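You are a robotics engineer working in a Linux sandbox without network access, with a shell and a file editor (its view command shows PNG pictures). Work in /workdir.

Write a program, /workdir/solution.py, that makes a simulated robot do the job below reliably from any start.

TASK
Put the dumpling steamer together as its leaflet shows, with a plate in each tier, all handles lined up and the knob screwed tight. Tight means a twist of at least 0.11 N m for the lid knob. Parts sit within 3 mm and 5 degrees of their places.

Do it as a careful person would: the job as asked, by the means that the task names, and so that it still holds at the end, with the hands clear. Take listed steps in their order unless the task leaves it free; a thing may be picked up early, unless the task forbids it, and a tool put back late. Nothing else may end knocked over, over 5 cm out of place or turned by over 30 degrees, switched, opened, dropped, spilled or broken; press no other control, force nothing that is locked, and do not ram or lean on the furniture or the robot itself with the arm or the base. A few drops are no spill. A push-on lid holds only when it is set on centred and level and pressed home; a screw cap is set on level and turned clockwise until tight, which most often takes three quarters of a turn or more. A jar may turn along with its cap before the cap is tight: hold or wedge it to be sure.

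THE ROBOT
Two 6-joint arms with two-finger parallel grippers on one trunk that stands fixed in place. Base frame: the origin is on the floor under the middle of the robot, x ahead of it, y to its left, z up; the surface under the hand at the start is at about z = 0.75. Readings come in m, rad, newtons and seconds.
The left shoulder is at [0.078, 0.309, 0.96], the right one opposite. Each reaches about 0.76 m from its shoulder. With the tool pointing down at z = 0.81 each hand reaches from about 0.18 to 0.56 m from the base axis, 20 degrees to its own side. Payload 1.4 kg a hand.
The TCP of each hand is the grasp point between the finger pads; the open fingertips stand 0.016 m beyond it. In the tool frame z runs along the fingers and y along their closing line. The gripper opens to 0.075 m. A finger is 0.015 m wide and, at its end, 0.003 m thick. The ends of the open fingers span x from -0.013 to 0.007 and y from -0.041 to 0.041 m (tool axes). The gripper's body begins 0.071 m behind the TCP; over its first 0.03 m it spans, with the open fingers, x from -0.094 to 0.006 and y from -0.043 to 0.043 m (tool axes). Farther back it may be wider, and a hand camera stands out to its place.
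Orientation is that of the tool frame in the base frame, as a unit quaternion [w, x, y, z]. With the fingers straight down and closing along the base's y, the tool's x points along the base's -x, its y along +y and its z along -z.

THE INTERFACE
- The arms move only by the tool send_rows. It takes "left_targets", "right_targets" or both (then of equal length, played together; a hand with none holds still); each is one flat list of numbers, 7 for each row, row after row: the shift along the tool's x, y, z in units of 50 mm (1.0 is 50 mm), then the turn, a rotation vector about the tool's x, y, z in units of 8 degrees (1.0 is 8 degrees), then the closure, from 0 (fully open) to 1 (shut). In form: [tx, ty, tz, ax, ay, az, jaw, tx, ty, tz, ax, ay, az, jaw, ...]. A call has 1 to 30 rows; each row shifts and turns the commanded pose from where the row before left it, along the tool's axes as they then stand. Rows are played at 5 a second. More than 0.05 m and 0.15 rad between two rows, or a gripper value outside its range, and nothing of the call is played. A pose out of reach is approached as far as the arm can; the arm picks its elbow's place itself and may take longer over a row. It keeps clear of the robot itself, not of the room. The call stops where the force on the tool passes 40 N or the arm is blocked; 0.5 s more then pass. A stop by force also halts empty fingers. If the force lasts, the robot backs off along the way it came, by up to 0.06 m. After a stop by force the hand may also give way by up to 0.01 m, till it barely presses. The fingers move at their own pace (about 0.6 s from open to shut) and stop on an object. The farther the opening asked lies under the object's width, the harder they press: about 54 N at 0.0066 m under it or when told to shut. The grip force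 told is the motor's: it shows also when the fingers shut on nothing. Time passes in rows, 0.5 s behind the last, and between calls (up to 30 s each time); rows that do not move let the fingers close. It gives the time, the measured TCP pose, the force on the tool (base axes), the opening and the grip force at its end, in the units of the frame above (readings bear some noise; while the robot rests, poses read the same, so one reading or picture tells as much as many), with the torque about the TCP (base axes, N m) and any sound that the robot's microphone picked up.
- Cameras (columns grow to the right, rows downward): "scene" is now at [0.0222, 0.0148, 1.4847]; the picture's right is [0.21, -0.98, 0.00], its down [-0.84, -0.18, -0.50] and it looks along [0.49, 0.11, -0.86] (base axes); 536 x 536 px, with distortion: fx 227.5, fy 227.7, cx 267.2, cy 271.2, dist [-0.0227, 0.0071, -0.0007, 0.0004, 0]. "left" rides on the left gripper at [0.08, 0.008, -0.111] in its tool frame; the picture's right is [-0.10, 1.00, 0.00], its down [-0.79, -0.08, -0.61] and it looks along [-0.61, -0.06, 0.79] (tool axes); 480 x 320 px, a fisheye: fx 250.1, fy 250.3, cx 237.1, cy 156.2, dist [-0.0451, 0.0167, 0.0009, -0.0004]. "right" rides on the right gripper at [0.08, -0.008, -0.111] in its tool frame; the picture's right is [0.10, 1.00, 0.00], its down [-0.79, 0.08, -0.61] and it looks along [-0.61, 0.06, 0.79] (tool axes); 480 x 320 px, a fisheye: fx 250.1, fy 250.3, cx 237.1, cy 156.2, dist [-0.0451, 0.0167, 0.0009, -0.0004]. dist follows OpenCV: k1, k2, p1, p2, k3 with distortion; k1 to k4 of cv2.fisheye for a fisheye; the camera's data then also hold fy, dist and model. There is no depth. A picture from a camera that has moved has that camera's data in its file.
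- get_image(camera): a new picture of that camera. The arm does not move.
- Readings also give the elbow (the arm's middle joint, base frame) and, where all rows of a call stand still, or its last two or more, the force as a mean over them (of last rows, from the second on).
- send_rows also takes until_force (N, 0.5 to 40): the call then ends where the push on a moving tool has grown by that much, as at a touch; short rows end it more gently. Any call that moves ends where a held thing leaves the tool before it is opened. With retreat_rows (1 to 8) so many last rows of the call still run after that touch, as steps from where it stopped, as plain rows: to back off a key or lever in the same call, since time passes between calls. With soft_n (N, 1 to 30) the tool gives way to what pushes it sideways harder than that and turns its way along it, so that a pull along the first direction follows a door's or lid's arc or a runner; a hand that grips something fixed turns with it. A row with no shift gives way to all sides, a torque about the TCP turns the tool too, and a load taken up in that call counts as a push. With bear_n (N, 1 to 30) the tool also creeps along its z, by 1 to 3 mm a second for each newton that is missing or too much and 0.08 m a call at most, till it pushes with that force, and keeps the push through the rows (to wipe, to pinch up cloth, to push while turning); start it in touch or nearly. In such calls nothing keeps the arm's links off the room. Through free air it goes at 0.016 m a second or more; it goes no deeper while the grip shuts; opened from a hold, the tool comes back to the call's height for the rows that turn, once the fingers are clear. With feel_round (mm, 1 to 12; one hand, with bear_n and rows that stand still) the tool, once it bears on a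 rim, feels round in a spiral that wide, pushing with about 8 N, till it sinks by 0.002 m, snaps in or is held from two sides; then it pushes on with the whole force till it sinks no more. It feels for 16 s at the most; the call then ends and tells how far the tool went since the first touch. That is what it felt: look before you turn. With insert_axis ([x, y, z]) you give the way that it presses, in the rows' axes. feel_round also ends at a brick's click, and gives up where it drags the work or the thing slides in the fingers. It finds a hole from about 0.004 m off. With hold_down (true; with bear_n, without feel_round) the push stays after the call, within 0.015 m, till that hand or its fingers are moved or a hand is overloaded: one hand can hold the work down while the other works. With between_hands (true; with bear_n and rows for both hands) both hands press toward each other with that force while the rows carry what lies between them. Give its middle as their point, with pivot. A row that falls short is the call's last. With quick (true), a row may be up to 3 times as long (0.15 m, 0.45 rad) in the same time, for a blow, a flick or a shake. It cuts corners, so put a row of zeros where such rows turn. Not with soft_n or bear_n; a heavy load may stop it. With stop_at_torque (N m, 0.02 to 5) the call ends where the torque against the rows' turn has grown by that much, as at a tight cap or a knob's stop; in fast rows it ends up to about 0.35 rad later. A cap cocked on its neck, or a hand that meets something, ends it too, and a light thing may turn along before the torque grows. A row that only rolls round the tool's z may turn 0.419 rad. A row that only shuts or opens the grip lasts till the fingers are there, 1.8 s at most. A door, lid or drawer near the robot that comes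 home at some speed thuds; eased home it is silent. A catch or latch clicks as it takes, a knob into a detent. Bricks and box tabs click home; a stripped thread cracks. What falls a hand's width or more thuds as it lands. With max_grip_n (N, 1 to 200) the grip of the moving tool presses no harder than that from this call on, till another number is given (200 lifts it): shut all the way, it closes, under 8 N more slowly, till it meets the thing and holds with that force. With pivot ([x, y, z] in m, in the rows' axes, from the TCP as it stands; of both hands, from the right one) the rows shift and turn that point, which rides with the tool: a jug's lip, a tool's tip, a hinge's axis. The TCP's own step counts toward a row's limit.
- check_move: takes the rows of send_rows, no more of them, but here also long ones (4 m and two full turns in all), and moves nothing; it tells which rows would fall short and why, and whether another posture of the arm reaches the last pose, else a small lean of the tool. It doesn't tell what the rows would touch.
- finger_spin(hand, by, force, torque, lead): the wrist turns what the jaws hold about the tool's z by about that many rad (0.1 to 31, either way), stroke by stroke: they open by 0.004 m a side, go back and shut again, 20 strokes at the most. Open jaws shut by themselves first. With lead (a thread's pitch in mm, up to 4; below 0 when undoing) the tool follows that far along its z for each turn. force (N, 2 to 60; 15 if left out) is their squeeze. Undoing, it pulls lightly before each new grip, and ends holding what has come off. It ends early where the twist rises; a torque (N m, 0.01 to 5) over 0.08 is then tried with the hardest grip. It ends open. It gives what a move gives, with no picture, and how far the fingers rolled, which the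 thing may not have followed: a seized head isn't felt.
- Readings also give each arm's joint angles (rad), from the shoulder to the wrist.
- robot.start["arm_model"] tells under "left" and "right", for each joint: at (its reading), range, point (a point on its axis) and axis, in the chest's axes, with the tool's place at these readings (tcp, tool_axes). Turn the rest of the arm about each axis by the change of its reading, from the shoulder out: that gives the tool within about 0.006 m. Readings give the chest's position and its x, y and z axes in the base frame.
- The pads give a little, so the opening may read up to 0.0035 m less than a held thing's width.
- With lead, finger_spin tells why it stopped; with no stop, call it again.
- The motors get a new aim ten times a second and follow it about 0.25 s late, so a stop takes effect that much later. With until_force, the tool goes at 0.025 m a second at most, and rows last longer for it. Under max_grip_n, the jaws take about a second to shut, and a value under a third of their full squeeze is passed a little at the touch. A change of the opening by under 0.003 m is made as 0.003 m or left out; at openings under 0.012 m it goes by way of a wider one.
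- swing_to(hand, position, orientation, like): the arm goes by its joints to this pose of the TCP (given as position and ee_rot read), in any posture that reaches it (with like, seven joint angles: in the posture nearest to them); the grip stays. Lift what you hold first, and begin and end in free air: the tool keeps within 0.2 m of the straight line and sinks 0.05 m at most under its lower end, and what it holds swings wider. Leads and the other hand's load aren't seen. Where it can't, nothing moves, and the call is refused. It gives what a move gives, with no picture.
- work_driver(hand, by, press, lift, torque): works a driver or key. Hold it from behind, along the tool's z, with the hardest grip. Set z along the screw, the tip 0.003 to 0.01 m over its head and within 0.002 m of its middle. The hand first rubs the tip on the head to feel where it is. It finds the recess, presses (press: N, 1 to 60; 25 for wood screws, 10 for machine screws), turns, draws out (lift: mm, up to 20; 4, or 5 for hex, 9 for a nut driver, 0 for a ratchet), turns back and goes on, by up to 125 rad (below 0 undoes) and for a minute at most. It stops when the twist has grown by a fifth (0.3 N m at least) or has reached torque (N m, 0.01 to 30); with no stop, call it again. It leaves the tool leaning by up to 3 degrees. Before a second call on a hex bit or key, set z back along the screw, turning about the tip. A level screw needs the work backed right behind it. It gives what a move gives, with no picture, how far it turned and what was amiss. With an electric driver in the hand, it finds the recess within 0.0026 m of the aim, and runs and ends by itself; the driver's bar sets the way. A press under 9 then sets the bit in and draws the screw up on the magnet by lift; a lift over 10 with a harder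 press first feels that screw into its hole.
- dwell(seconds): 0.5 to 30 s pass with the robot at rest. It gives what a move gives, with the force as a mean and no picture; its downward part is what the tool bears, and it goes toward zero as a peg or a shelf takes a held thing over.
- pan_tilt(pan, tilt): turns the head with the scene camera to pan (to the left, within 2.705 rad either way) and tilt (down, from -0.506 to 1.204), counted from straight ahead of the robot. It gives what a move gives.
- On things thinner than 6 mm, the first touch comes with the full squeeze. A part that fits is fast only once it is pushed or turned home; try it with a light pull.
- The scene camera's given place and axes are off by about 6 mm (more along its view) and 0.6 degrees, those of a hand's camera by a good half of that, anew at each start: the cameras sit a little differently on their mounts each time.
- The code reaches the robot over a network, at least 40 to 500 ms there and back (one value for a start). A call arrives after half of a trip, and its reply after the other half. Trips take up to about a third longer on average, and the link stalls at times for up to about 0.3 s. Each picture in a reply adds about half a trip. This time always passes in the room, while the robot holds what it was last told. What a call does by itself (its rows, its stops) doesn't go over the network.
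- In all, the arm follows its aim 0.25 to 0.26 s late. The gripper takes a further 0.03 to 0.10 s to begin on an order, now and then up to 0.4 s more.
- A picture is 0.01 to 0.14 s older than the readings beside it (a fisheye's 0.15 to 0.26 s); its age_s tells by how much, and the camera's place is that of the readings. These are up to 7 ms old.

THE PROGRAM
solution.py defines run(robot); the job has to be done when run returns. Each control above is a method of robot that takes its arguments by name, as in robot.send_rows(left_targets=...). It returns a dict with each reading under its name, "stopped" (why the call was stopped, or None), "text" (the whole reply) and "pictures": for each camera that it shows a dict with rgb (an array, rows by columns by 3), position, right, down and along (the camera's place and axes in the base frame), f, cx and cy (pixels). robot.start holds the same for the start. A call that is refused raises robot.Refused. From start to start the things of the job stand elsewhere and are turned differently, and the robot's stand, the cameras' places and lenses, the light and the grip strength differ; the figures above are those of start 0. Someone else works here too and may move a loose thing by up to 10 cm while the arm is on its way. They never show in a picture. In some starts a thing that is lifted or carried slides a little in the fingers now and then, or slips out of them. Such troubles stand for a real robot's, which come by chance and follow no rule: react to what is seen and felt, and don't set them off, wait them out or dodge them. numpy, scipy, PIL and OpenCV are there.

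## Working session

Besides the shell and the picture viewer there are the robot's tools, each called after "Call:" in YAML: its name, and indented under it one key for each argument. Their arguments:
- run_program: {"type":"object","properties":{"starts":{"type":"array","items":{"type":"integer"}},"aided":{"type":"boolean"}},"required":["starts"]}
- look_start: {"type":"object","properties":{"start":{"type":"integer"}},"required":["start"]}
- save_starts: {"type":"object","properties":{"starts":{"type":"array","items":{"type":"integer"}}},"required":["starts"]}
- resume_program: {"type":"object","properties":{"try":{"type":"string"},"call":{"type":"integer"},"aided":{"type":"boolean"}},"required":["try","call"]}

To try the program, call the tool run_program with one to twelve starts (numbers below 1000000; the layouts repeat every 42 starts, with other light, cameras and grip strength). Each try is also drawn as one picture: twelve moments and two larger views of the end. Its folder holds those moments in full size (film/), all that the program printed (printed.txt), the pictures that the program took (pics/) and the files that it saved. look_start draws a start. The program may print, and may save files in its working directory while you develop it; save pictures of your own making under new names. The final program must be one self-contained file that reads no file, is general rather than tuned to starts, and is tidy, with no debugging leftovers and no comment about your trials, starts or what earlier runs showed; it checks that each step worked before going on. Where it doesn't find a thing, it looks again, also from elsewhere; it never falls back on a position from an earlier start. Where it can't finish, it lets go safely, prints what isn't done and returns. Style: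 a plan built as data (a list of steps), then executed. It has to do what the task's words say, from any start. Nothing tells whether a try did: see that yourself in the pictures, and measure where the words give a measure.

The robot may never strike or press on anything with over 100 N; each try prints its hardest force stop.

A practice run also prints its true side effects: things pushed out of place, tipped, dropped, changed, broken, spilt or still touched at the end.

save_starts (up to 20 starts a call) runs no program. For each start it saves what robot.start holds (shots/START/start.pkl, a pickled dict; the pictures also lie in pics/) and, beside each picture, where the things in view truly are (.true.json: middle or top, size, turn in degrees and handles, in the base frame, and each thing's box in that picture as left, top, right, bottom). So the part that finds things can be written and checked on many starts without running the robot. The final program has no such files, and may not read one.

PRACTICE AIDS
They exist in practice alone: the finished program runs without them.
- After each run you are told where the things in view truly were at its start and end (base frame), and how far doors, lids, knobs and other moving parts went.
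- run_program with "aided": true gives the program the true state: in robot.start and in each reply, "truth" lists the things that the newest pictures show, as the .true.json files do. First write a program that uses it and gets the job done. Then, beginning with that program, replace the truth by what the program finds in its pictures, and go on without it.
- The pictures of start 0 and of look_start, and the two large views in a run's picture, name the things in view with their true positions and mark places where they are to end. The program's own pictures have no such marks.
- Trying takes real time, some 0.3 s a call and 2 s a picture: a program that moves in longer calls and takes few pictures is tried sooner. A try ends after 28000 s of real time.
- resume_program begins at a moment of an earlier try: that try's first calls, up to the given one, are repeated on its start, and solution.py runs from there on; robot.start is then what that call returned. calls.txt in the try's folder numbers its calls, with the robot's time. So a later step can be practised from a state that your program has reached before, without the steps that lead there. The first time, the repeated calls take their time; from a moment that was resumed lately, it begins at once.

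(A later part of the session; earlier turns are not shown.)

View /tmp/c.png

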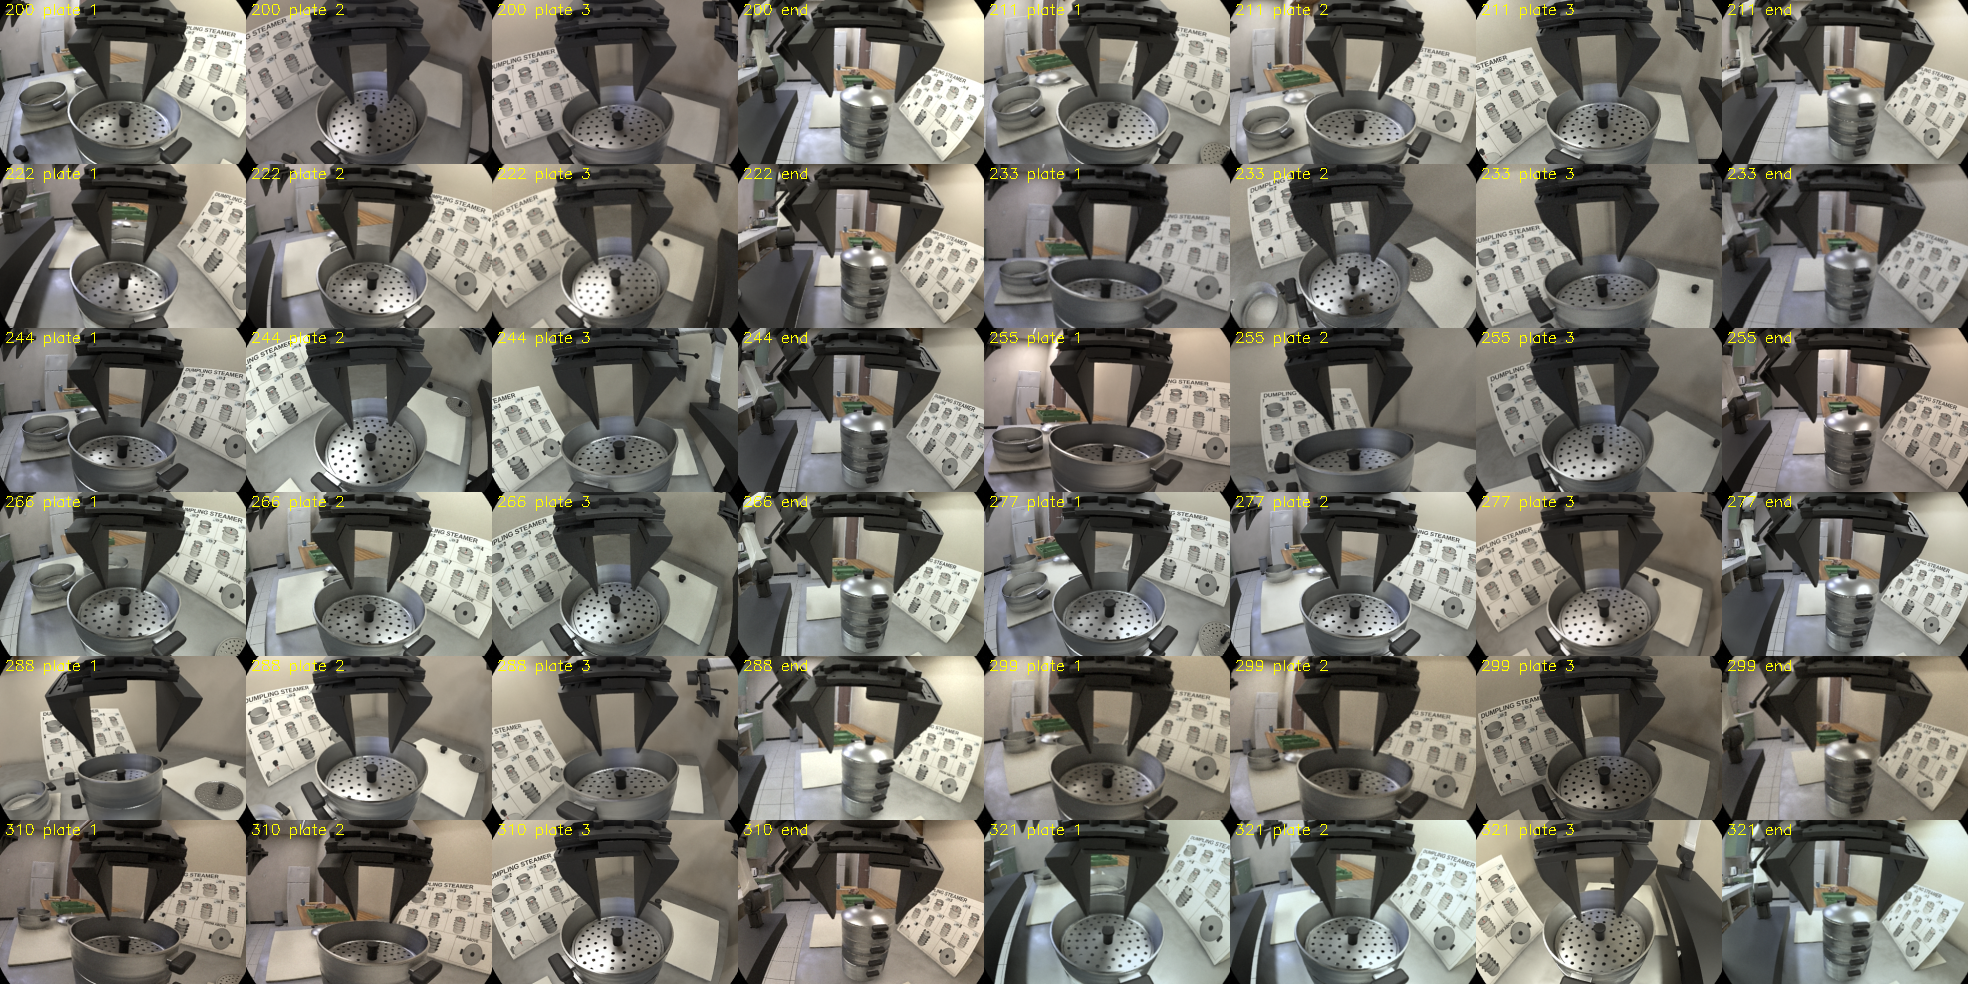

